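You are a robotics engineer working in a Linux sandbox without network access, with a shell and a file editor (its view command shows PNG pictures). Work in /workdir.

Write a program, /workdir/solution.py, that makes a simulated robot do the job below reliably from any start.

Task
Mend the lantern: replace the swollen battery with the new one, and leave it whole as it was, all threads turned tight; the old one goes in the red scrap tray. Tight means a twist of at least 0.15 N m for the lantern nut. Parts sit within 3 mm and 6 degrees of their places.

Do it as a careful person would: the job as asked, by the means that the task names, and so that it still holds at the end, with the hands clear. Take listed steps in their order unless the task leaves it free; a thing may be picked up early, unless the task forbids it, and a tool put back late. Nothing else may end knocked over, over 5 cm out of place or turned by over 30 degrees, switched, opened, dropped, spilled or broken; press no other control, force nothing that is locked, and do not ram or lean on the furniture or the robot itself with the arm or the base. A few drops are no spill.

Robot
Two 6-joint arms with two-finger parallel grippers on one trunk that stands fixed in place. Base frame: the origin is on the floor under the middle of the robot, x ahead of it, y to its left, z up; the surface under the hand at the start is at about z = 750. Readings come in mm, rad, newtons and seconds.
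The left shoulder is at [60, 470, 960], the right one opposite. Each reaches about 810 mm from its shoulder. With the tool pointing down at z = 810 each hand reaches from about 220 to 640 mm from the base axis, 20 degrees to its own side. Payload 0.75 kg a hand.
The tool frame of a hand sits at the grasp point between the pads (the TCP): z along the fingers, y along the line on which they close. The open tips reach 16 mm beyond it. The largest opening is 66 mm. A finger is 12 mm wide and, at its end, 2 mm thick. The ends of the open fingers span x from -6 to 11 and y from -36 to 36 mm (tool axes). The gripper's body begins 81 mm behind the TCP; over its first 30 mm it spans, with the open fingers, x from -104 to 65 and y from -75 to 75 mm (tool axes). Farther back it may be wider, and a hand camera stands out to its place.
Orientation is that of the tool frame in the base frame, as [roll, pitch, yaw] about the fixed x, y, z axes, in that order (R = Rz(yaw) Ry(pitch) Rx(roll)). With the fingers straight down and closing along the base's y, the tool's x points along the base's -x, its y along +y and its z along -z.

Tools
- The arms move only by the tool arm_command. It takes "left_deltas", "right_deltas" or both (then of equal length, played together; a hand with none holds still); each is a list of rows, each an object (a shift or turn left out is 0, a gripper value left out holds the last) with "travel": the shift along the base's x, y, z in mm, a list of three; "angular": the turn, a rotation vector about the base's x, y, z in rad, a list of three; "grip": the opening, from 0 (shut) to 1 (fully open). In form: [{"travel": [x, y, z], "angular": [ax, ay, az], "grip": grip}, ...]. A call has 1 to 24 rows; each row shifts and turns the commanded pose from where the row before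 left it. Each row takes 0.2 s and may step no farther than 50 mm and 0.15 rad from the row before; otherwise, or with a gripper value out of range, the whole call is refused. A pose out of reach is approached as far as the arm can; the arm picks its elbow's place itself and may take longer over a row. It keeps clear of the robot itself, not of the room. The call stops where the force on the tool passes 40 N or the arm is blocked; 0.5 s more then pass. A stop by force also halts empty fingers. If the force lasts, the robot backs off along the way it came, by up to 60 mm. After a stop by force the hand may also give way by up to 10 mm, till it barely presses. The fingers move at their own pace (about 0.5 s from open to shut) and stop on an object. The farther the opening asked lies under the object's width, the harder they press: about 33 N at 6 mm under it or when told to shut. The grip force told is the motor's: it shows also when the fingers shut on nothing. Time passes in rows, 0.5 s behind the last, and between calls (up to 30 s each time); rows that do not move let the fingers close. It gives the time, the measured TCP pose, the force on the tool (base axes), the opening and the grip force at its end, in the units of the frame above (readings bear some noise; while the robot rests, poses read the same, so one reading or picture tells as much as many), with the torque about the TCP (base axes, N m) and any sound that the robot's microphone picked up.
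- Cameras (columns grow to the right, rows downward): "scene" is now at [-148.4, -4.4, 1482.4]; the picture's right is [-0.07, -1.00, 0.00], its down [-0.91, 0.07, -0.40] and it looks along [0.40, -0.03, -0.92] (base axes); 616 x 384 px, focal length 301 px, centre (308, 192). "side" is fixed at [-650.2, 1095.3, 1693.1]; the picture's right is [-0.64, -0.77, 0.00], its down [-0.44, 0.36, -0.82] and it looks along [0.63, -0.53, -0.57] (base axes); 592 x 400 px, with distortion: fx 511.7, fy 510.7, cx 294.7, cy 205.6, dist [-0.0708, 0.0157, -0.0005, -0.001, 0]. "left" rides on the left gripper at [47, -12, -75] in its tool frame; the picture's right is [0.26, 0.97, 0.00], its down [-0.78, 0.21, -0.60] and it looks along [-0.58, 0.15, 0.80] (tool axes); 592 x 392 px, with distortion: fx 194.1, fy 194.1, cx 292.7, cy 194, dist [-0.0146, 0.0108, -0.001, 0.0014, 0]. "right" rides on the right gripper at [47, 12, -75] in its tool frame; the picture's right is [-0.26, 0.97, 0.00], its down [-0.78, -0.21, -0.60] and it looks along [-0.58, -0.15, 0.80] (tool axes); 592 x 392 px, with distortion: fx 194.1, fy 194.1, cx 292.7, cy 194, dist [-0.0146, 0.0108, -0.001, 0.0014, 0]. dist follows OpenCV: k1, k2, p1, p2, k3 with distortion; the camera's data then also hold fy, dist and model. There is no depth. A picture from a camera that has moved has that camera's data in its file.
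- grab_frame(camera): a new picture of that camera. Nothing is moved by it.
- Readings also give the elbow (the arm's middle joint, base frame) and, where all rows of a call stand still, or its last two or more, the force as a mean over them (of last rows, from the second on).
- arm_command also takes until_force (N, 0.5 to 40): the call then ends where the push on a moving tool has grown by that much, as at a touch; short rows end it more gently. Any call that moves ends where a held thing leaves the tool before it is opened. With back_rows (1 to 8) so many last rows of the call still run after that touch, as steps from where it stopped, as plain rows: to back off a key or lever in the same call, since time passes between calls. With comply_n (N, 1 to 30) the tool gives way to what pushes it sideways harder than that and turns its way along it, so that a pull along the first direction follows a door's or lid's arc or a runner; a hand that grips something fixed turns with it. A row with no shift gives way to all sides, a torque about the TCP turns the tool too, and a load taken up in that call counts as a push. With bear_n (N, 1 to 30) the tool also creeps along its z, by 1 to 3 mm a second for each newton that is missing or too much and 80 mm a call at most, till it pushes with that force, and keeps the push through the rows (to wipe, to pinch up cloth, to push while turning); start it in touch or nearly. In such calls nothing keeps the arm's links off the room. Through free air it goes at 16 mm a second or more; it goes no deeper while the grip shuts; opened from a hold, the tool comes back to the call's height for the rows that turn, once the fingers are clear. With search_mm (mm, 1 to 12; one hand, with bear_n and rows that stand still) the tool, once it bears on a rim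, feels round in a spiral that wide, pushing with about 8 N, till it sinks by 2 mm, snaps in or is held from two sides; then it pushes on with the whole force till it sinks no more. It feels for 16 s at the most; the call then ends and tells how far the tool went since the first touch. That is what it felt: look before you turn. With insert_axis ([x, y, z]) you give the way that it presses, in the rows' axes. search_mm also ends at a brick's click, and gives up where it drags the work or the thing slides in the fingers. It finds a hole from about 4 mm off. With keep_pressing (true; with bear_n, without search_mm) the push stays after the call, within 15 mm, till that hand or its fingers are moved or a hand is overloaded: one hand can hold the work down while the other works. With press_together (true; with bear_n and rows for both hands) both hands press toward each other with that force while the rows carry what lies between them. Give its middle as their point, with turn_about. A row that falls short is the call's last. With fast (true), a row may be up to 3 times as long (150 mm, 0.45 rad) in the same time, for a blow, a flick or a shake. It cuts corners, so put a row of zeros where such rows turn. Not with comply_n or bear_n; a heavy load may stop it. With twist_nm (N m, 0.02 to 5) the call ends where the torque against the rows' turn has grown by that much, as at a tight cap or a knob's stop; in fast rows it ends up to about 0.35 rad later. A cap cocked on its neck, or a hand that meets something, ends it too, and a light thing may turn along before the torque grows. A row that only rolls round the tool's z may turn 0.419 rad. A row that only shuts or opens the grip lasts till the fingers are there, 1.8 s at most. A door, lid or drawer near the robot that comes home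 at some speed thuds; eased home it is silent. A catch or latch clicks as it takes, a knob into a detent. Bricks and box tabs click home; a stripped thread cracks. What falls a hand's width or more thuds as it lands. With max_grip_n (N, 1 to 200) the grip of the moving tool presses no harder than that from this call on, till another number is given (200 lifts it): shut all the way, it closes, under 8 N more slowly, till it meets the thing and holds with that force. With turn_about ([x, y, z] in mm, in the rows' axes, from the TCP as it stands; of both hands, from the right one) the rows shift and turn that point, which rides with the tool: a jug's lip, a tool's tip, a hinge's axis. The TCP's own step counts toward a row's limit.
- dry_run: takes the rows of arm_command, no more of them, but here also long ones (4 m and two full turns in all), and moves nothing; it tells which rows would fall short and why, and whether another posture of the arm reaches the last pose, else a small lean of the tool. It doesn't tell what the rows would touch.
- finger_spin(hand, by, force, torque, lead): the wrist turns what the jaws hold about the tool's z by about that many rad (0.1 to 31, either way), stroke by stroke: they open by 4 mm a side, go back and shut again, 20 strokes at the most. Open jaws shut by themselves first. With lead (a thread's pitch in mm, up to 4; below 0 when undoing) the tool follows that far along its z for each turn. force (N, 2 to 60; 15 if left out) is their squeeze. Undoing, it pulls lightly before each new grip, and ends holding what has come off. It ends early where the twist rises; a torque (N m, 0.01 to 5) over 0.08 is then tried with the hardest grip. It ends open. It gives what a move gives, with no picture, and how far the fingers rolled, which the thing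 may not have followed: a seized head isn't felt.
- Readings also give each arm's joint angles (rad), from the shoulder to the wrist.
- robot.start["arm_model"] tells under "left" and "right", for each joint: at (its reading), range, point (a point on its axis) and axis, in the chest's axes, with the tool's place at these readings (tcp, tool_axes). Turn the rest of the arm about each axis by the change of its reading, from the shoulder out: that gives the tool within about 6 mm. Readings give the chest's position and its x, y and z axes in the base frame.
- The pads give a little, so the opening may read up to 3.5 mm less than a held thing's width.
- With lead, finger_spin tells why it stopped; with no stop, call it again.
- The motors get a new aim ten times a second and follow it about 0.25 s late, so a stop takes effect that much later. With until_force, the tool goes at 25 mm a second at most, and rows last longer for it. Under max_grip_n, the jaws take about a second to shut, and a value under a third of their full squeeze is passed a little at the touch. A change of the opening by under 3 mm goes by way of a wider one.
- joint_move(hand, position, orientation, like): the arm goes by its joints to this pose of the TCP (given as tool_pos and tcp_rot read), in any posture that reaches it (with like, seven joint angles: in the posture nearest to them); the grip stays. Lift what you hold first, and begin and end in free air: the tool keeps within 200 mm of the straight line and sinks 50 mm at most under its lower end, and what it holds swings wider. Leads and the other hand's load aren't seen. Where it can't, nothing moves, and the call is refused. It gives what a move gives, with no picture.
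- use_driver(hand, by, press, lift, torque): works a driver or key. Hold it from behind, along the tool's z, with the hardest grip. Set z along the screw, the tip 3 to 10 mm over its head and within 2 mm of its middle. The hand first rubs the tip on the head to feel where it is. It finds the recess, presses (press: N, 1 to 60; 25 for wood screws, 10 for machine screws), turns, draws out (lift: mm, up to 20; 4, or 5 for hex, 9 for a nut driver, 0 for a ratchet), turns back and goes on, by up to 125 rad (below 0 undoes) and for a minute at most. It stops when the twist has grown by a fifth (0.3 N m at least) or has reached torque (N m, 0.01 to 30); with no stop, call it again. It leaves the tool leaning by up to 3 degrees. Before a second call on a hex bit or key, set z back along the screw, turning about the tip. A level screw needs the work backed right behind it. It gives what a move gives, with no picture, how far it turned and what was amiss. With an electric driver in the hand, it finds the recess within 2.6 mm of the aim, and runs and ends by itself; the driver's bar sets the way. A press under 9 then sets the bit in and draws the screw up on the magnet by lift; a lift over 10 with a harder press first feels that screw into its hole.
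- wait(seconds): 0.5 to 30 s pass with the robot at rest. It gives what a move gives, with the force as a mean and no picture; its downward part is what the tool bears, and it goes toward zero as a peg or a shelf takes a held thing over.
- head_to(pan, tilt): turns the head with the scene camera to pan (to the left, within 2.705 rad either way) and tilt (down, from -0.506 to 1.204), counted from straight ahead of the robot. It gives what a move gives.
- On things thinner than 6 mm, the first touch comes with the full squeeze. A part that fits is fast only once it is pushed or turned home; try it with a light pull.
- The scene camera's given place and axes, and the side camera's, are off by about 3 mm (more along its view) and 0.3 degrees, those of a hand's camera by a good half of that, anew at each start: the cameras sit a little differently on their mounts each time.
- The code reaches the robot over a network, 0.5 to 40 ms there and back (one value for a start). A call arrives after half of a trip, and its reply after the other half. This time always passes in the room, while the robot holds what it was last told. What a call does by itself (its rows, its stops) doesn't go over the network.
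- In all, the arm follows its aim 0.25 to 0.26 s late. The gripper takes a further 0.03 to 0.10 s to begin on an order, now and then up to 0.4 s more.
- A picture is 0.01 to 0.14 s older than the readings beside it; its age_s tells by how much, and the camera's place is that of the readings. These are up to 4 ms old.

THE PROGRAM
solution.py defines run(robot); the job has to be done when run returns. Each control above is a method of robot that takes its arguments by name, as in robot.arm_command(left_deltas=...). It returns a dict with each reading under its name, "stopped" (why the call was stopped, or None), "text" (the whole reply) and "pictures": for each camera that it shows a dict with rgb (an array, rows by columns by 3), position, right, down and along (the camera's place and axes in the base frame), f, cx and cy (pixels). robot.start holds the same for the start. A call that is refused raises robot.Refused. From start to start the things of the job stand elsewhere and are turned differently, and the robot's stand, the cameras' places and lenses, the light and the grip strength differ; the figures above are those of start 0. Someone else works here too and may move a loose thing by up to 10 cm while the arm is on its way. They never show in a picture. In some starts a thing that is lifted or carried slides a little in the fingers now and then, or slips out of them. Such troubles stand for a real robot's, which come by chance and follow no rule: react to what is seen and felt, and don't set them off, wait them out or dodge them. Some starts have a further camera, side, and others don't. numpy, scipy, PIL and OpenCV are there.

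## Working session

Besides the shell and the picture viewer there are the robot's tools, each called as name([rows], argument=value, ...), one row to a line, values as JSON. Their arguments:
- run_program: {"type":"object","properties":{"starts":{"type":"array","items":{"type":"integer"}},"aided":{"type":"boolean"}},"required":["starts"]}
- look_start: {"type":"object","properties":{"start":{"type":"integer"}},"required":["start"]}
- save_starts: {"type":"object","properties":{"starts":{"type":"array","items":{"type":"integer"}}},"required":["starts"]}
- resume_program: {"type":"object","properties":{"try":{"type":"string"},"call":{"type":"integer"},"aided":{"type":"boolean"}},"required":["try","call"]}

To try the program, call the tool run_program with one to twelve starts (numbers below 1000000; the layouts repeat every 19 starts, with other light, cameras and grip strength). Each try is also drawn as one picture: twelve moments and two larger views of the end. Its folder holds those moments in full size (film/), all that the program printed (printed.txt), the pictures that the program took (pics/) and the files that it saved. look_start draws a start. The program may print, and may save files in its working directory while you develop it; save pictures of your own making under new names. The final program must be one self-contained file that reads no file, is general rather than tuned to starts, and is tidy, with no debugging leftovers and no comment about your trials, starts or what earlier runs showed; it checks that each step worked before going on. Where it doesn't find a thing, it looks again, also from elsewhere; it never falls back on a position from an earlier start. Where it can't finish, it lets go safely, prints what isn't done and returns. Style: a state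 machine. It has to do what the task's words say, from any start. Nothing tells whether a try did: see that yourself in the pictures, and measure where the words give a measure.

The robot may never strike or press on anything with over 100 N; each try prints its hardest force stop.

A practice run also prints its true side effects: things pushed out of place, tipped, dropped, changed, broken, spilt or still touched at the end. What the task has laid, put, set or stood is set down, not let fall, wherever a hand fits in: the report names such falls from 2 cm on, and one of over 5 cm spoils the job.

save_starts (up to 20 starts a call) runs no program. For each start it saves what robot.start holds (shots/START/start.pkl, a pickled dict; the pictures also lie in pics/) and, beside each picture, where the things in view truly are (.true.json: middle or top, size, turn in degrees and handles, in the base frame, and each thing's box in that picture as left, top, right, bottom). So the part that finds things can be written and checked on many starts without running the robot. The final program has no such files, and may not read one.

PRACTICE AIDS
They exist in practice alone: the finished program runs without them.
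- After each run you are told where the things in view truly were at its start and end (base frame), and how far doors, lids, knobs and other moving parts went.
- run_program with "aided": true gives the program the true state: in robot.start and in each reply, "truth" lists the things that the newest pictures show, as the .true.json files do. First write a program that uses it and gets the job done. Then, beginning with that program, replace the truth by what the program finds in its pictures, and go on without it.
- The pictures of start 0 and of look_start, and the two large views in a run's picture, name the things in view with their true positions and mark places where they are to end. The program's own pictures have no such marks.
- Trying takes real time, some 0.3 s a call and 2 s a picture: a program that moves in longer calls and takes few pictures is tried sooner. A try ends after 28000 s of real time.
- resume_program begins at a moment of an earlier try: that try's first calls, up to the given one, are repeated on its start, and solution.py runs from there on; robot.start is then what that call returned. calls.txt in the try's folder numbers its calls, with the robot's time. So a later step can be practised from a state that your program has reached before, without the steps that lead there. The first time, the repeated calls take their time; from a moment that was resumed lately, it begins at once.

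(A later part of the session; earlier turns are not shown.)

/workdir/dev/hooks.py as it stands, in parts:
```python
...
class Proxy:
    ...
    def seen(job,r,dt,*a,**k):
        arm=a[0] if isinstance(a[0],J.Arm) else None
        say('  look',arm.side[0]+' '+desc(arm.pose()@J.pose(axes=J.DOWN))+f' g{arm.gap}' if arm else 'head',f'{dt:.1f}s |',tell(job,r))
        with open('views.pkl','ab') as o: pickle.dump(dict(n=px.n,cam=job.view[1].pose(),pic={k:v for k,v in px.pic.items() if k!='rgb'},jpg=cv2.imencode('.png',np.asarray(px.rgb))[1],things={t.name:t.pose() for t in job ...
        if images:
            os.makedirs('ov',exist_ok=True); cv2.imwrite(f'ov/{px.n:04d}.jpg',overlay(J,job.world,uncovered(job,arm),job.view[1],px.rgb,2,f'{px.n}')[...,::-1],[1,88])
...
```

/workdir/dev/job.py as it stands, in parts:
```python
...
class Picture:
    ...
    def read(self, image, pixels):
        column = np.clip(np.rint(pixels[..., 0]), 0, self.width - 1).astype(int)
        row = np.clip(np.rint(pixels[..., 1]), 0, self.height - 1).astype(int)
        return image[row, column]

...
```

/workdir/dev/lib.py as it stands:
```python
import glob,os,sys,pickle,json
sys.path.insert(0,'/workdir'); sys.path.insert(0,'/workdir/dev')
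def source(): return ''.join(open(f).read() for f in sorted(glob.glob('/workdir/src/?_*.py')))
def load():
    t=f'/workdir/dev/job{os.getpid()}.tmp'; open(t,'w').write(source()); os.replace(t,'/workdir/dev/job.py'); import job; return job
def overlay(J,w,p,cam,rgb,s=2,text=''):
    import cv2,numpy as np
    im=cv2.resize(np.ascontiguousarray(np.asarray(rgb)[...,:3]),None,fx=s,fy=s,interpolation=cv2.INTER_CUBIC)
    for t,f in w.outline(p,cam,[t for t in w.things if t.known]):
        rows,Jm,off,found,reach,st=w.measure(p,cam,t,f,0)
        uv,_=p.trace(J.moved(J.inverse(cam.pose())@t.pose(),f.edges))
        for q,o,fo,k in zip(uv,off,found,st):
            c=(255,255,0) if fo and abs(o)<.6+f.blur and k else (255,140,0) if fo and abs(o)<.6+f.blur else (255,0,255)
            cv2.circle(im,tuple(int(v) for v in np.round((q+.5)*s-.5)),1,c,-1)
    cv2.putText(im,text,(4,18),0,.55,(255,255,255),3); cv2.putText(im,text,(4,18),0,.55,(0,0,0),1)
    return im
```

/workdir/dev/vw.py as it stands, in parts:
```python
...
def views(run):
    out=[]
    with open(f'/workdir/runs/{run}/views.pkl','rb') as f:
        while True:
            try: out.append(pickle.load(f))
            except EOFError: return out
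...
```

```bash
cd /workdir/dev; cat vw.py | head -12; cat > t_true.py <<'E'
"""true turns of the nut since it was perched, at each look"""
import sys,re,glob,numpy as np
from vw import *
for run in sys.argv[1:]:
    L=open(f'/workdir/runs/{run}/log.txt').read().splitlines()
    T=[(int(m[1]),float(m[2]),float(m[3])) for l in L for m in [re.match(r'#(\d+) t\d+ +turn \[(.*?), .*?\] thread (\S+)',l)] if m and float(m[2])<0]
    if not T: continue
    V=[v for v in views(run) if all(k in v['truth'] and 'yaw' in v['truth'][k] for k in('lantern nut','lantern base','lantern globe'))]
    y=lambda v,k:v['truth']['lantern '+k]['yaw']
    v0=[v for v in V if v['n']<T[0][0]][-1]; r0=y(v0,'nut')-y(v0,'base'); out=[]; seen={}
    for v in V:
        if v['n']>T[0][0]: seen[[t for t in T if t[0]<v['n']][-1][2]]=v
    slip=0
    for th,v in seen.items():
        d=((r0-(y(v,'nut')-y(v,'base')))/360-th-slip+.5)%1-.5; slip+=d
        out.append(f"{th:.2f}>{th+slip:.2f} b{y(v,'base')-y(v0,'base'):.0f} g{(y(v,'globe')-y(v,'base')+180)%360-180:.0f}")
    print(run[4:],f"g{(y(v0,'globe')-y(v0,'base')+180)%360-180:.0f}",' | '.join(out[2:]))
E
python t_true.py $(cd ../runs; ls -d 031* 030* 029_start53)
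```

```text
import pickle,numpy as np,cv2,glob
from lib import load
J=load()
def views(run):
    out=[]
    with open(f'/workdir/runs/{run}/views.pkl','rb') as f:
        while True:
            try: out.append(pickle.load(f))
            except EOFError: return out
def rgb(v): return cv2.imdecode(v['jpg'],1)
def pic(v): return J.Picture(dict(v['pic'],rgb=rgb(v)))
def rect(v,T,o,u,w,ur,wr,s=6):
start53 g1 2.53>2.53 b-1 g0 | 3.37>3.37 b-1 g0 | 4.21>4.21 b-1 g0 | 5.05>5.05 b-1 g1 | 5.89>5.89 b-1 g0 | 6.34>6.14 b-18 g0 | 6.51>6.16 b-23 g0 | 6.69>6.16 b-14 g0 | 6.86>6.16 b-17 g0 | 7.04>6.16 b-24 g0 | 7.11>6.16 b-26 g0
start2 g-2 2.53>2.51 b-5 g-1 | 3.37>3.35 b-5 g-1 | 4.21>4.19 b-5 g-1 | 5.05>5.03 b-5 g-2 | 5.90>5.88 b-5 g-2 | 6.23>6.14 b-6 g-2 | 6.30>6.14 b19 g-2
start44 g1 2.53>2.52 b0 g0 | 3.37>3.36 b0 g0 | 4.22>4.19 b0 g0 | 5.06>5.03 b0 g0 | 5.90>5.87 b-1 g1 | 6.19>6.10 b-1 g0 | 6.26>6.14 b-2 g1 | 6.54>6.34 b-2 g0
start47 g1 2.53>2.52 b3 g0 | 3.37>3.36 b3 g0 | 4.21>4.19 b3 g0 | 5.06>5.02 b3 g0 | 5.90>5.85 b3 g0 | 6.18>6.10 b2 g0 | 6.29>6.12 b0 g0 | 6.37>6.13 b-1 g1
start53 g0 2.53>2.52 b-1 g-1 | 3.37>3.37 b-1 g-1 | 4.21>4.21 b-1 g-1 | 5.06>5.06 b-1 g-1 | 5.90>5.89 b-1 g-1 | 6.15>6.11 b-2 g0 | 6.23>6.13 b-3 g-1 | 6.30>6.14 b-4 g-1
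start7 g-1 2.53>2.52 b-1 g-1 | 3.37>3.37 b-1 g-1 | 4.22>4.21 b-1 g-1 | 5.06>5.05 b-3 g-1 | 5.90>5.89 b-3 g-1 | 6.10>6.09 b-3 g-1 | 6.17>6.14 b-4 g-1 | 6.25>6.14 b-21 g-1
start190 g1 2.53>2.53 b0 g1 | 3.37>3.38 b0 g1 | 4.21>4.22 b0 g1 | 5.05>5.06 b0 g1 | 5.90>5.89 b0 g0 | 6.15>6.11 b-1 g1 | 6.50>6.39 b-3 g1
start191 g-2 2.53>2.53 b0 g-2 | 3.37>3.36 b-1 g-1 | 4.21>4.20 b-1 g-1 | 5.06>5.04 b-1 g-1 | 5.90>5.88 b-1 g-1 | 6.19>6.11 b-1 g-2 | 6.26>6.13 b-2 g-2 | 6.38>6.14 b-5 g-2
start193 g-1 2.53>2.50 b-8 g0 | 3.37>3.34 b-8 g0 | 4.21>4.17 b-8 g0 | 5.06>5.02 b-8 g0 | 5.90>5.86 b-8 g0 | 6.22>6.11 b-9 g0 | 6.57>6.41 b-11 g0
start194 g-8 2.53>2.52 b0 g-8 | 3.37>3.36 b0 g-8 | 4.21>4.19 b0 g-8 | 5.05>5.04 b0 g-8 | 5.66>5.62 b-1 g-44 | 6.34>6.19 b-2 g-44 | 6.41>6.19 b-4 g-44
start195 g1 2.53>2.53 b-1 g1 | 3.37>3.37 b-1 g1 | 4.22>4.22 b-1 g1 | 5.06>5.06 b-1 g1 | 5.90>5.89 b-1 g1 | 6.14>6.09 b-1 g1 | 6.25>6.13 b-3 g1 | 6.33>6.13 b-7 g1
start196 g-1 2.53>2.51 b-6 g0 | 3.37>3.34 b-8 g0 | 4.21>4.17 b-8 g0 | 5.05>5.01 b-9 g0 | 5.90>5.84 b-9 g-1 | 6.47>6.36 b-11 g0 | 6.58>6.41 b5 g-1
start198 g0 1.86>1.86 b0 g0 | 2.48>2.48 b0 g0 | 3.10>3.10 b0 g0 | 3.72>3.72 b0 g0 | 4.34>4.34 b0 g-1 | 4.96>4.96 b0 g-1 | 5.58>5.58 b-1 g0 | 6.16>6.11 b-2 g0 | 6.28>6.11 b-10 g0 | 6.35>6.13 b-10 g0
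start199 g12 2.53>2.51 b-4 g11 | 3.37>3.33 b-6 g-40 | 4.21>4.16 b-6 g-38 | 5.05>5.00 b-6 g-39 | 5.90>5.83 b-6 g-39 | 6.19>6.10 b-6 g-39 | 6.26>6.13 b-8 g-38 | 6.46>6.27 b-9 g-39
start200 g-1 2.53>2.52 b0 g-1 | 3.37>3.35 b0 g-1 | 4.21>4.19 b0 g0 | 5.06>5.02 b0 g0 | 5.90>5.85 b0 g-1 | 6.19>6.11 b-1 g0 | 6.26>6.14 b-1 g-1 | 6.34>6.14 b-1 g-1
start202 g0 2.53>2.51 b-4 g0 | 3.37>3.34 b-6 g0 | 4.21>4.18 b-6 g0 | 5.05>5.02 b-6 g0 | 5.89>5.86 b-6 g0 | 6.42>6.33 b-8 g1 | 6.46>6.33 b-10 g1
start203 g0 2.53>2.54 b0 g0 | 3.37>3.38 b0 g0 | 4.21>4.22 b0 g0 | 5.06>5.06 b-1 g1 | 5.90>5.88 b-1 g0 | 6.15>6.10 b-1 g0 | 6.22>6.13 b-2 g0 | 6.30>6.13 b-3 g0
```

```bash
cd /workdir; grep -h "STOP/SOUND" runs/*/log.txt | sed 's/.*STOP.SOUND//' | sed 's/stopped in row.*one//' | sort | uniq -c; grep -rhi -E "thud|crack|click|sound" runs/*/printed.txt runs/*/calls.txt | cut -c1-200 | sort | uniq -c | head; awk -F'[# ]' '$2>=480 && $2<=520' runs/031_start190/raw.txt | cut -c1-170; grep -E "turn " runs/031_start190/log.txt | tail -14 | cut -c1-100
```

```text
     17  
#480 l n1 d[ 3.8 -4.6 15.7] a[-37. -26.   5.] -> [269.8, 186.5, 918.2] j[  913    87  1953    40  1103 -2641] g26.0 F[-1.8, -1.1, -0.5] T0.02 
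#481 l n1 d[0. 0. 0.] a[0. 0. 0.] -> [269.9, 186.6, 918.3] j[  913    87  1953    40  1103 -2641] g56.0 F[1.1, -1.3, -0.9] T0.05 
#482 l n2 d[ 1.2 -1.3 11.8] a[-18. -10.  -1.] -> [271.4, 186.0, 923.1] j[  909    82  1941    40  1119 -2644] g56.0 F[0.5, -1.2, -6.2] T0.01 
#483 l n16 d[0. 0. 0.] a[  22.  300. 5288.] -> [271.0, 185.4, 924.6] j[ 911   80 1939   42 1119 2649] g56.0 F[3.6, -3.8, -2.7] T-0.05 
#485 l n2 d[ -3.1   2.1 -12.1] a[20.  1. -2.] -> [269.7, 186.6, 920.2] j[ 918   80 1957   31 1100 2670] g56.0 F[3.2, -3.1, 2.5] T-0.01 
#486 l n1 d[0. 0. 0.] a[0. 0. 0.] -> [269.5, 186.4, 920.1] j[ 920   79 1957   31 1098 2663] g26.2 F[4.2, -4.2, 6.5] T-0.04 
#487 l n10 d[ -1.9   4.  -15.4] a[  17.   31. -600.] -> [269.6, 186.7, 919.6] j[ 920   80 1958   30 1098 2073] g26.2 F[-2.1, 4.7, 15.5] T0.07 
#488 l n5 d[0. 0. 0.] a[  -9.    0. -250.] -> [269.5, 186.7, 919.3] j[ 920   82 1957   30 1100 1827] g26.0 F[-4.1, 3.5, 12.4] T0.07 
#489 l n5 d[0. 0. 0.] a[  -9.    0. -250.] -> [269.2, 186.6, 919.0] j[ 920   84 1957   31 1101 1578] g26.0 F[-0.2, 0.5, 16.2] T0.1 
#490 l n5 d[0. 0. 0.] a[  -9.    0. -250.] -> [269.1, 186.6, 918.6] j[ 920   84 1955   30 1101 1340] g26.0 F[-2.5, 3.2, 13.1] T0.22 
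#491 l n5 d[0. 0. 0.] a[  -9.    0. -250.] -> [269.3, 186.6, 918.2] j[ 920   86 1957   31 1101 1100] g26.2 F[0.3, -0.3, 16.0] T0.37 
#492 l n1 d[ 3.3 -4.7 15.8] a[-37. -28.  36.] -> [268.8, 186.7, 918.4] j[ 922   86 1955   30 1105 1103] g26.2 F[-2.1, 4.0, -6.2] T0.02 
#493 l n1 d[0. 0. 0.] a[0. 0. 0.] -> [268.8, 186.6, 918.5] j[ 922   86 1955   30 1105 1103] g56.2 F[-1.5, 0.9, -3.0] T0.01 
#494 l n2 d[ 0.6 -1.5 11.8] a[-13. -12.  -0.] -> [268.6, 186.4, 923.9] j[ 922   77 1944   30 1122 1103] g56.2 F[1.6, -1.6, -5.7] T-0.06 
#495 l n7 d[0. 0. 0.] a[  -8.   77. 1565.] -> [269.5, 185.1, 925.5] j[ 922   77 1941   30 1122 2670] g56.2 F[1.5, -2.2, -3.9] T0.01 
#497 l n2 d[ -1.7   4.1 -18.9] a[24. 26.  1.] -> [269.3, 185.8, 918.1] j[ 918   86 1957   37 1098 2662] g56.2 F[-0.7, -0.7, 3.8] T-0.04 
#498 l n2 d[-0.6  0.7 12.4] a[-17. -20.  -4.] -> [268.9, 187.4, 918.9] j[ 916   82 1957   35 1103 2662] g56.2 F[5.1, -8.5, -2.9] T-0.04 
#500 l n1 d[0. 0. 0.] a[0. 0. 0.] -> [268.5, 188.0, 919.0] j[ 916   80 1960   35 1101 2662] g26.2 F[6.5, -9.9, 0.2] T-0.02 
#501 l n7 d[ -2.5   3.  -21.8] a[  36.   42. -249.] -> [269.3, 187.7, 916.1] j[ 915   91 1958   35 1103 2424] g26.8 F[-3.1, 3.1, 11.2] T0.2 
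#502 l n5 d[0. 0. 0.] a[ -10.    1. -250.] -> [269.3, 188.6, 914.5] j[ 915   94 1958   35 1103 2169] g26.2 F[-1.6, 1.5, 8.6] T0.12 
#503 l n5 d[0. 0. 0.] a[ -10.    1. -250.] -> [269.4, 188.6, 914.4] j[ 915   94 1958   35 1103 1923] g26.2 F[2.4, -2.5, 14.5] T0.05 
#504 l n5 d[0. 0. 0.] a[ -10.    1. -250.] -> [269.6, 188.5, 914.4] j[ 913   94 1958   35 1103 1674] g26.2 F[1.1, -1.6, 13.0] T0.21 
#505 l n5 d[0. 0. 0.] a[ -10.    1. -250.] -> [269.3, 188.4, 914.3] j[ 915   94 1958   33 1103 1428] g26.0 F[2.8, -1.5, 10.1] T0.12 
#506 l n5 d[0. 0. 0.] a[ -10.    1. -250.] -> [269.1, 188.2, 914.3] j[ 915   94 1958   35 1103 1180] g26.0 F[0.1, -0.7, 11.7] T0.15 
#507 l n5 d[0. 0. 0.] a[ -10.    1. -250.] -> [269.0, 187.9, 914.4] j[ 916   96 1957   35 1103  929] g26.0 F[-0.1, 1.2, 8.5] T0.17 
#508 l n5 d[0. 0. 0.] a[ -10.    1. -250.] -> [268.8, 187.8, 914.3] j[ 918   96 1957   33 1103  682] g26.0 F[0.9, -1.3, 13.4] T0.28 
#509 l n5 d[0. 0. 0.] a[ -10.    1. -250.] -> [268.7, 187.8, 914.1] j[ 916   96 1958   37 1103  433] g26.0 F[1.3, -3.8, 13.9] T0.3 
#510 l n1 d[ 3.7 -5.  12.6] a[-32. -24.  24.] -> [268.7, 187.7, 914.3] j[ 916   96 1957   37 1103  429] g26.0 F[-1.5, 1.5, 0.3] T0.03 
#511 l n1 d[0. 0. 0.] a[0. 0. 0.] -> [269.1, 187.7, 914.6] j[ 916   94 1957   35 1105  429] g38.2 F[-1.4, 0.6, -1.9] T0.07 
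#512 l n5 d[ 0.4 -0.7 50.3] a[-19. -14.  -8.] -> [270.7, 186.4, 958.1] j[ 916   42 1868   30 1241  433] g38.2 F[0.7, -1.2, -7.2] T-0.02 
#513 l n7 d[  0.5   0.3 131.7] a[ 28.  15. -18.] -> [271.1, 187.0, 1102.4] j[ 915   -7 1440   26 1717  428] g38.2 F[-5.8, 7.2, -7.1] T0.01 
#514 l n9 d[ 24.  245.3   4.3] a[-24. -32. 517.] -> [300.4, 428.4, 1102.2] j[ 148 -384 1817   28 1691  178] g38.2 F[7.6, -1.2, 4.0] T0.04 
#487 t649   turn [-0.6, 14.0] thread 5.99 nutz 141.9 yaw 86.4 gap 26.2 tq 0.07
#488 t650   turn [-0.25, 14.0] thread 6.03 nutz 141.8 yaw 86.4 gap 26.0 tq 0.07
#489 t652   turn [-0.25, 14.0] thread 6.07 nutz 141.8 yaw 86.4 gap 26.0 tq 0.1
#490 t653   turn [-0.25, 14.0] thread 6.11 nutz 141.8 yaw 86.4 gap 26.0 tq 0.22
#491 t655   turn [-0.25, 14.0] thread 6.15 nutz 141.7 yaw 86.4 gap 26.2 tq 0.37
#501 t665   turn [-0.25, 14.0] thread 6.18 nutz 141.7 yaw 86.0 gap 26.8 tq 0.2
#502 t667   turn [-0.25, 14.0] thread 6.22 nutz 141.7 yaw 86.0 gap 26.2 tq 0.12
#503 t668   turn [-0.25, 14.0] thread 6.26 nutz 141.6 yaw 86.0 gap 26.2 tq 0.05
#504 t670   turn [-0.25, 14.0] thread 6.30 nutz 141.6 yaw 86.0 gap 26.2 tq 0.21
#505 t671   turn [-0.25, 14.0] thread 6.34 nutz 141.5 yaw 86.0 gap 26.0 tq 0.12
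#506 t673   turn [-0.25, 14.0] thread 6.38 nutz 141.5 yaw 86.0 gap 26.0 tq 0.15
#507 t674   turn [-0.25, 14.0] thread 6.42 nutz 141.5 yaw 86.0 gap 26.0 tq 0.17
#508 t676   turn [-0.25, 14.0] thread 6.46 nutz 141.4 yaw 86.0 gap 26.0 tq 0.28
#509 t677   turn [-0.25, 14.0] thread 6.50 nutz 141.4 yaw 86.0 gap 26.0 tq 0.3
```

```bash
cd /workdir; wc -l src/*; cat src/a_geom.py src/b_picture.py src/c_shapes.py
```

```text
  182 src/a_geom.py
  105 src/b_picture.py
  111 src/c_shapes.py
  354 src/d_world.py
  253 src/e_arm.py
  180 src/f_plan.py
  315 src/g_hands.py
  371 src/h_job.py
 1871 total
"""Mend the lantern: swap its swollen battery for the new one and close it again.

The arms' readings are only roughly true, so one Kalman filter keeps the arms' errors, the cameras'
mounts and the poses of all things, and every picture corrects it by the edges of known shapes.
A state machine takes the lantern apart, changes the battery and puts it together again.
Lengths are in mm, angles in rad, poses are 4 x 4 matrices in the robot's base frame.
"""
from collections import Counter, namedtuple
from contextlib import suppress
from functools import partial

import cv2
import numpy as np
from scipy.ndimage import gaussian_filter1d
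from scipy.spatial import ConvexHull, cKDTree
from scipy.spatial.transform import Rotation

# ---------------------------------------------------------------------------------------- geometry

X, Y, Z = np.eye(3)
DOWN = np.diag([-1.0, 1.0, -1.0])


def unit(v):
    return v / np.maximum(np.linalg.norm(v, axis=-1, keepdims=True), 1e-12)


def wrap(angle):
    return (angle + np.pi) % (2 * np.pi) - np.pi


def turn(vector):
    return cv2.Rodrigues(np.asarray(vector, float))[0]


def turn_of(matrix):
    return Rotation.from_matrix(matrix[:3, :3]).as_rotvec()


def pose(position=(0, 0, 0), axes=np.eye(3)):
    T = np.eye(4)
    T[:3, :3], T[:3, 3] = axes, position
    return T


def upright(position, yaw=0.0):
    return pose(position, turn(Z * yaw))


def inverse(T):
    return pose(-T[:3, :3].T @ T[:3, 3], T[:3, :3].T)


def apply(T, points):
    return np.asarray(points, float) @ T[:3, :3].T + T[:3, 3]


def shifted(T, by):
    return pose(T[:3, 3] + by, T[:3, :3])


def raised(T, by):
    return shifted(T, Z * by)


def yaw_of(T):
    return np.arctan2(T[1, 0] - T[0, 1], T[0, 0] + T[1, 1])


def apart(A, B):
    """Level distance between two poses."""
    return np.linalg.norm(A[:2, 3] - B[:2, 3])


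def angle_between(A, B):
    return np.linalg.norm(turn_of(A @ inverse(B)))


def nearest_rotation(matrix):
    u, _, v = np.linalg.svd(matrix)
    return u @ v


class Block:
    """A box, or the upright cylinder that fills it."""

    def __init__(self, low, high, is_round=False):
        self.low, self.high, self.is_round = np.array(low, float), np.array(high, float), is_round
        self.middle, self.half = (self.low + self.high) / 2, (self.high - self.low) / 2

    def distance(self, points):
        d = np.abs(points - self.middle)
        if self.is_round:
            d = np.column_stack([np.hypot(d[:, 0], d[:, 1]) - self.half[0], d[:, 2] - self.half[2]])
        else:
            d = d - self.half
        return np.linalg.norm(np.maximum(d, 0), axis=1) + np.minimum(d.max(1), 0)

    def entry(self, eye, points):
        """Where each sight line enters the block (0 at the eye, 1 at the point), or infinity."""
        ray = points - eye
        ray = np.where(np.abs(ray) < 1e-9, 1e-9, ray)
        a, b = (self.low - eye) / ray, (self.high - eye) / ray
        near, far = np.minimum(a, b), np.maximum(a, b)
        if self.is_round:
            off, square = eye[:2] - self.middle[:2], (ray[:, :2] ** 2).sum(1)
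            mid = -ray[:, :2] @ off / square
            room = mid ** 2 - (off @ off - self.half[0] ** 2) / square
            half = np.sign(room) * np.sqrt(np.abs(room))
            near[:, :2], far[:, :2] = (mid - half)[:, None], (mid + half)[:, None]
        near, far = near.max(1), far.min(1)
        return np.where((near < far) & (far > 0), near, np.inf)

    def skin(self, step=9.0):
        """Points spread over the block's surface."""
        counts = np.ceil(2 * self.half / step).astype(int) + 1
        grid = np.stack(np.meshgrid(*[np.linspace(-1, 1, n) for n in counts]), -1).reshape(-1, 3)
        grid = grid[np.abs(grid).max(1) > 0.999]
        if self.is_round:
            grid[:, :2] = unit(grid[:, :2]) * np.abs(grid[:, :2]).max(1, keepdims=True)
        return self.middle + grid * self.half


def room(solids, T, points):
    """The least distance between these solids at pose T and the points."""
    local = apply(inverse(T), points)
    local = local[np.abs(local[:, :2]).max(1) < 135]
    return min(solid.distance(local).min(initial=100) for solid in solids)


def box(half_x, half_y, bottom, top):
    return Block((-half_x, -half_y, bottom), (half_x, half_y, top))


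def drum(radius, bottom, top):
    return Block((-radius, -radius, bottom), (radius, radius, top), is_round=True)


# Edges are rows of five vectors: a point, the edge's direction, the way out of the shape, and the
# normals of the two faces that meet there. An edge shows where just one of them faces the eye.

def line(a, b, out, face, other_face=(0, 0, 0), step=3.0):
    a, b = np.array(a, float), np.array(b, float)
    count = max(3, round(np.linalg.norm(b - a) / step))
    share = (np.arange(count)[:, None] + 1) / (count + 1)
    rest = np.array([unit(b - a), out, face, other_face], float)
    return np.concatenate([(a + (b - a) * share)[:, None], np.tile(rest, (count, 1, 1))], 1)


def box_outline(block, step=3.0):
    lines = []
    for k in range(3):
        along, u, v = np.roll(np.eye(3), -k, 0)
        for m, n in ((u, v), (u, -v), (-u, v), (-u, -v)):
            corner = block.middle + (m + n) * block.half
            lines.append(line(corner - along * block.half, corner + along * block.half, m + n, m, n, step))
    return np.concatenate(lines)


def ring(radius, height, face=Z, wall=False, count=36):
    angle = np.arange(count) * 2 * np.pi / count
    out = np.column_stack([np.cos(angle), np.sin(angle), 0 * angle])
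    face = np.tile(face, (count, 1))
    return np.stack([out * radius + Z * height, np.cross(Z, out), out + face * wall, face, out * wall], 1)


def drum_outline(radius, bottom, top, count=36):
    return np.concatenate([ring(radius, top, Z, True, count), ring(radius, bottom, -Z, True, count)])


def patch(middle, u, v):
    """The border of a flat rectangular mark with half sides u and v; it faces along u x v."""
    middle, u, v = np.array([middle, u, v], float)
    face = unit(np.cross(u, v))
    return np.concatenate([line(middle + a - b, middle + a + b, unit(a), face, step=2.0)
                           for a, b in ((u, v), (-u, v), (v, u), (-v, u))])


def moved(T, edges):
    edges = edges @ T[:3, :3].T
    edges[:, 0] += T[:3, 3]
    return edges


# ---------------------------------------------------------------------------------------- pictures

# A channel's least value on the colour that it tells, and its least fall at an edge: outright and as a share.
Channel = namedtuple('Channel', 'level step share', defaults=(0, 0.45))
CHANNELS = dict(green=Channel(5, 11), warm=Channel(22, 25), azure=Channel(35, 25), blue=Channel(25, 18),
                light=Channel(50, 22, 0.2), dark=Channel(180), grey=Channel(68))


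class Picture:
    """One camera picture, split into the colour channels that the shapes are told by."""

    def __init__(self, data):
        r, g, b = np.moveaxis(np.asarray(data['rgb'], np.float32)[..., :3], -1, 0)
        least, most = np.min([r, g, b], 0), np.max([r, g, b], 0)
        self.channels = dict(green=g - (r + b) / 2, warm=r - 0.6 * g - 0.4 * b, azure=b - r, blue=b - g,
                             light=(r + g + b) / 3, dark=255 - (r + g + b) / 3, grey=100 * (least + 5) / (most + 5))
        self.exposure = np.clip(cv2.dilate(most, np.ones((5, 5))) / 130, 0.35, 1)
        self.glare, self.tint = (least > 215) & (g > 240), (r - b) / (r + b + 10)
        self.height, self.width = r.shape
        self.given = pose(data['position'],
                          nearest_rotation(np.column_stack([data['right'], data['down'], data['along']])))
        self.focal = np.array([data['f'], data.get('fy', data['f'])])
        self.centre = np.array([data['cx'], data['cy']]) - 0.5
        self.distortion = np.array(data.get('dist', np.zeros(5)), float)
        self.open = np.zeros(r.shape, np.uint8)
        self.open[3:-3, 3:-3] = 1

    def project(self, points):
        """Pixels of points that are given in the camera's own frame."""
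        flat = np.clip(points[..., :2] / np.maximum(points[..., 2:], 1.0), -3, 3)
        x, y = flat[..., 0], flat[..., 1]
        k1, k2, p1, p2, k3 = self.distortion
        rr = x * x + y * y
        gain = 1 + rr * (k1 + rr * (k2 + rr * k3))
        bent = np.stack([x * gain + 2 * p1 * x * y + p2 * (rr + 2 * x * x),
                         y * gain + 2 * p2 * x * y + p1 * (rr + 2 * y * y)], -1)
        return bent * self.focal + self.centre

    def read(self, image, pixels):
        column = np.clip(np.rint(pixels[..., 0]), 0, self.width - 1).astype(int)
        row = np.clip(np.rint(pixels[..., 1]), 0, self.height - 1).astype(int)
        return image[row, column]

    def shows(self, pixels):
        return self.read(self.open, pixels) > 0

    def cover(self, points):
        """Marks what lies within the hull of these camera-frame points as hidden."""
        hull = cv2.convexHull(np.rint(self.project(points)).astype(np.int32))
        cv2.fillConvexPoly(self.open, hull, 0)
        cv2.polylines(self.open, [hull], True, 0, 5)

    def changes(self, earlier):
        """The pixels near which this picture differs from an earlier one from the same place."""
        change = np.max([np.abs(cv2.blur(self.channels[name] - earlier.channels[name], (5, 5)))
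                         for name in ('light', 'warm')], axis=0)
        return cv2.dilate(change, np.ones((9, 9))) > 30

    def trace(self, edges):
        """Pixels and outward pixel normals of camera-frame edges."""
        pixels = self.project(edges[..., 0, :])
        along = unit(self.project(edges[..., 0, :] + 0.05 * edges[..., 1, :]) - pixels)
        normals = along[..., ::-1] * [1, -1]
        out = self.project(edges[..., 0, :] + 0.05 * edges[..., 2, :]) - pixels
        return pixels, normals * np.where((out * normals).sum(-1, keepdims=True) < 0, -1, 1)

    def find_edges(self, feature, pixels, normals, reach):
        """How far along each normal the feature's colour step lies, and whether there is one."""
        offsets = np.arange(-np.ceil(reach.max()) - 3, np.ceil(reach.max()) + 3.1, 0.5)
        profile = 0
        for side in (-1, 0, 1):
            at = (pixels + side * normals[:, ::-1] * [1, -1])[:, None] + offsets[:, None] * normals[:, None]
            profile += cv2.remap(self.channels[feature.channel], at.astype(np.float32), None,
                                 cv2.INTER_LINEAR, borderMode=cv2.BORDER_REPLICATE) / 3
        slope = -2 * gaussian_filter1d(profile, 1.2, axis=1, order=1)
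        slope = feature.sign * slope if feature.sign else np.abs(slope)
        peak = (slope >= np.roll(slope, 1, 1)) & (slope > np.roll(slope, -1, 1))
        far = np.abs(offsets) / reach[:, None]
        merit = np.where(peak & (far <= 1), slope * np.exp(-0.5 * far ** 2), 0)
        rows, best = np.arange(len(pixels)), np.clip(merit.argmax(1), 1, len(offsets) - 2)
        a, b, c = (slope[rows, best + k] for k in (-1, 0, 1))
        found = (merit[rows, best] > 0) & (b > self.read(self.exposure, pixels) * CHANNELS[feature.channel].step / 4)
        return offsets[best] + 0.25 * (a - c) / np.minimum(a - 2 * b + c, -1e-6), found

    def has_step(self, feature, pixels, normals, span):
        """Whether the feature's colour lies `span` pixels to one side of each edge and not to the other."""
        image, step = self.channels[feature.channel], normals * ((feature.sign or 1) * span)[..., None]
        sides = self.read(image, pixels - step), self.read(image, pixels + step)
        low, high = sides[::-1] if feature.sign else np.sort(sides, axis=0)
        channel, scale = CHANNELS[feature.channel], self.read(self.exposure, pixels - step)
        return (high > scale * channel.level) & (high - low > np.maximum(scale * channel.step, channel.share * high))

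    def support(self, feature, T, shifts, grain):
        """How many of a feature's edges show and should show, at its camera-frame pose T plus each shift."""
        edges = np.repeat(moved(T, feature.edges)[None], len(shifts), 0).astype(np.float32)
        edges[:, :, 0] += shifts[:, None]
        facing = np.einsum('ijk,ijlk->ijl', edges[:, :, 0], edges[:, :, 3:]) < 0
        which, _ = chosen = np.nonzero(facing[..., 0] != facing[..., 1])
        edges = edges[chosen]
        pixels, normals = self.trace(edges)
        shown = self.shows(pixels)
        hit = self.has_step(feature, pixels, normals, np.maximum(0.8 * grain * self.focal[0] / edges[:, 0, 2], 1.3))
        return np.array([np.bincount(which, counted, len(shifts)) for counted in (shown & hit, shown)])


# ------------------------------------------------------------------------------------------ shapes

# A feature's channel is higher inside its edges than outside (sign 1), lower (-1) or either (0). `blur`
# is how well its edges are defined, in pixels. `against` names the only background that it shows on.
Feature = namedtuple('Feature', 'edges channel sign blur against', defaults=(1, 0.4, None))

# Standard deviations of a pose: three turns, then three shifts, in the axes of what it rides on.
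SLIDING = np.array([0, 0, 0.04, 3, 3, 0])
ASKEW = np.array([0.04, 0.04, 0.1, 3.5, 3.5, 2.5])
SEATED = np.array([0.002, 0.002, 0.008, 0.3, 0.3, 0.2])
GRIPPED = np.array([0.012, 0.04, 0.03, 1.5, 0.7, 1.5])

# The TCP's height over a thing's foot, the gaps when it is held and the gap when it is let go, the
# tool's yaws against the thing (the better ones first), the lean that gives its camera the best view,
# and how much the thing may shift as it is gripped.
Grip = namedtuple('Grip', 'height widths opening yaws lean play', defaults=(0.0, GRIPPED))

# A shape's origin is the middle of its foot. `marks` are points with the channel that is high there,
# `grain` the step for searching it and `period` the turn after which it looks the same (0: round).
# `falls` are the poses over the ground in which it may lie once it has toppled, each with its marks.
Shape = namedtuple('Shape', 'name solids features marks grain period grip falls', defaults=(None, ()))

TABLE, FLOOR = 750.0, 756.0    # heights of the table and of the repair board's floor
ROD_TIP, RIM, LIP = 149.0, 50.0, 54.0    # heights on the lantern's base
LABEL = 37.5    # the height of a battery label's middle
CORE = np.mgrid[-5:6:5, -10:11:5, 8:55:5].reshape(3, -1).T    # points well within a battery
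ALL_ROUND = np.arange(16) * np.pi / 8


def terminal(y, channel):
    return Feature(patch((0, y, 62.2), X * 8.4, Y * 5.3), channel)


def labels(x):
    faces = [patch((side * x, 0, LABEL), side * Y * 13.2, Z * 12.6) for side in (1, -1)]
    return Feature(np.concatenate(faces), 'light')


def walls(half, height):
    return [Block(way * (half - 2) - extent, way * (half - 2) + extent + Z * height)
            for way in (X, Y, -X, -Y) for extent in [half * (X + Y) - (half - 2) * np.abs(way)]]


def toppled(*half_widths):
    return [(pose((-31, 0, height), turn(Y * np.pi / 2) @ turn(Z * k * np.pi / 2)), [((0, 0, 31), 'grey')])
            for k, height in enumerate(half_widths * 2)]


BOARD = Shape('repair board', [], [Feature(box_outline(box(210, 105, -5.5, 3.8), 8), 'azure')],
              [((x, 0, 0), 'azure') for x in (-170, 170)], 12, np.pi)
TRAY = Shape('scrap tray', [box(60, 60, 0, 4), *walls(60, 30)],
             [Feature(box_outline(box(60, 60, 1.5, 29.5), 6), 'warm')], [((0, 0, 4), 'warm')], 7, np.pi / 2)
BASE = Shape('lantern base', [box(50, 29, 0, RIM), box(46, 24.8, RIM, LIP), drum(3, RIM, ROD_TIP)],
             [Feature(box_outline(box(49.8, 29, 4.7, 50.7)), 'green', against='no green'),
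              Feature(box_outline(box(46, 24.8, 50.7, LIP)), 'green', -1, 0.6, 'lantern base')],
             [((x, 0, RIM), 'green') for x in (-48, 48)], 3, np.pi)
DECK = Shape('lantern deck', [box(50, 29, 0, 24), drum(24.5, 24, 26.4), drum(11, 26, 78)],
             [Feature(box_outline(box(50, 29, 0, 24)), 'green', against='no green'),
              Feature(drum_outline(24.5, 24, 26.4), 'green', -1, 0.6),
              Feature(ring(3.7, 78, count=16), 'light', -1)],
             [((x, 0, 24), 'green') for x in (-40, 40)], 4, np.pi,
             Grip(72, [20], 38, [side * np.pi / 2 + skew for skew in (0, -0.3, 0.3) for side in (1, -1)], -0.4))
GLOBE = Shape('lantern globe', [drum(27.5, 0, 60), drum(29, 60, 65.4), drum(14, 65, 67.5)],
              [Feature(drum_outline(29, 60.3, 65.4, 48), 'green', against='no green'),
               Feature(ring(3.5, 68, count=16), 'green', -1)],
              [((x, 0, 67), 'green') for x in (-20, 20)], 3, 0, Grip(65, [55.5], 66, ALL_ROUND))
NUT = Shape('lantern nut', [drum(13.5, 0, 16)],
            [Feature(drum_outline(13.1, 1.5, 16.4, 47), 'warm', blur=0.9),
             Feature(ring(3.1, 16, count=16), 'light', -1)],
            [((0, 8, 16), 'warm')], 2, 0, Grip(18.5, [26.5], 38, ALL_ROUND, 0.0, GRIPPED * [0.2, 0.1, 0, 1, 1, 1]))
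NEW = Shape('new battery', [box(11, 17, 0, 62)],
            [Feature(box_outline(box(10.6, 16.6, 0, 61.8)), 'azure', -1, against=BOARD.name),
             Feature(box_outline(box(10.6, 16.6, 0, 61.8)), 'light', 0, against='table'),
             terminal(-10.1, 'warm'), terminal(10.1, 'blue'), labels(11.2)],
            [((0, -10.1, 62), 'warm'), ((0, 0, 8), 'dark')], 2.5, 2 * np.pi,
            Grip(67, [33, 22], 43, (0, np.pi, np.pi / 2, -np.pi / 2), -0.2), toppled(11, 17))
OLD = Shape('swollen battery', [box(9.5, 15.6, 0, 62), box(12.5, 14, 6, 56)],
            [Feature(box_outline(box(9.5, 15.6, 0, 62)), 'azure', -1, 0.9, BOARD.name),
             Feature(box_outline(box(9.5, 15.6, 0, 62)), 'warm', -1, 0.9, TRAY.name),
             Feature(box_outline(box(9.5, 15.6, 0, 62)), 'light', 0, 0.9, 'table'),
             terminal(-10.1, 'warm'), labels(12.9)],
            NEW.marks, 2.5, 2 * np.pi, NEW.grip, toppled(12.5, 15.6))


def finger_edges(gap):
    """The straight parts of both fingers' outlines, as the hand's camera sees them."""
    h, lines = gap / 2, []
    for side in ([1, 1, 1], [1, -1, 1]):
        for a, b, out in (((9, h + 3.6, 13.6), (14, h + 14.6, -11), X),
                          ((-2.2, h + 0.3, 12.8), (-15.4, h + 3.95, -24), -Y),
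                          ((9.5, h + 0.05, 16), (0, h, 16), -Y)):
            lines.append(line(a, b, out, -Z, step=2.0) * side)
    return np.concatenate(lines)


def finger_hulls(gap):
    """Points whose hull in the hand's camera covers one finger, for each finger."""
    points = np.array([(10.5, 0, 16), (-1, 0, 16), (9, 3, 16), (14.5, 16, -14), (-15.4, 4, -24), (-28, 7, -60),
                       (19, 28, -32), (19, 45, -36), (0, 50, -75), (-28, 50, -75)]) + Y * gap / 2
    return points, points * [1, -1, 1]


def gripper_solids(gap):
    solids = [Block((-104, -75, -260), (65, 75, -81)), Block((-16, -35, -81), (30, 35, -72)),
              Block((30, -35, -81), (65, 35, -68))]
    for low, high in (((-6, 0, 0), (12, 9, 16)), ((-14, 0, -20), (16, 20, 0)), ((-36, 0, -81), (28, 42, -20))):
        low, high = np.array([low, high]) + Y * gap / 2
        solids += [Block(low, high), Block((low[0], -high[1], low[2]), (high[0], -low[1], high[2]))]
    return solids
```

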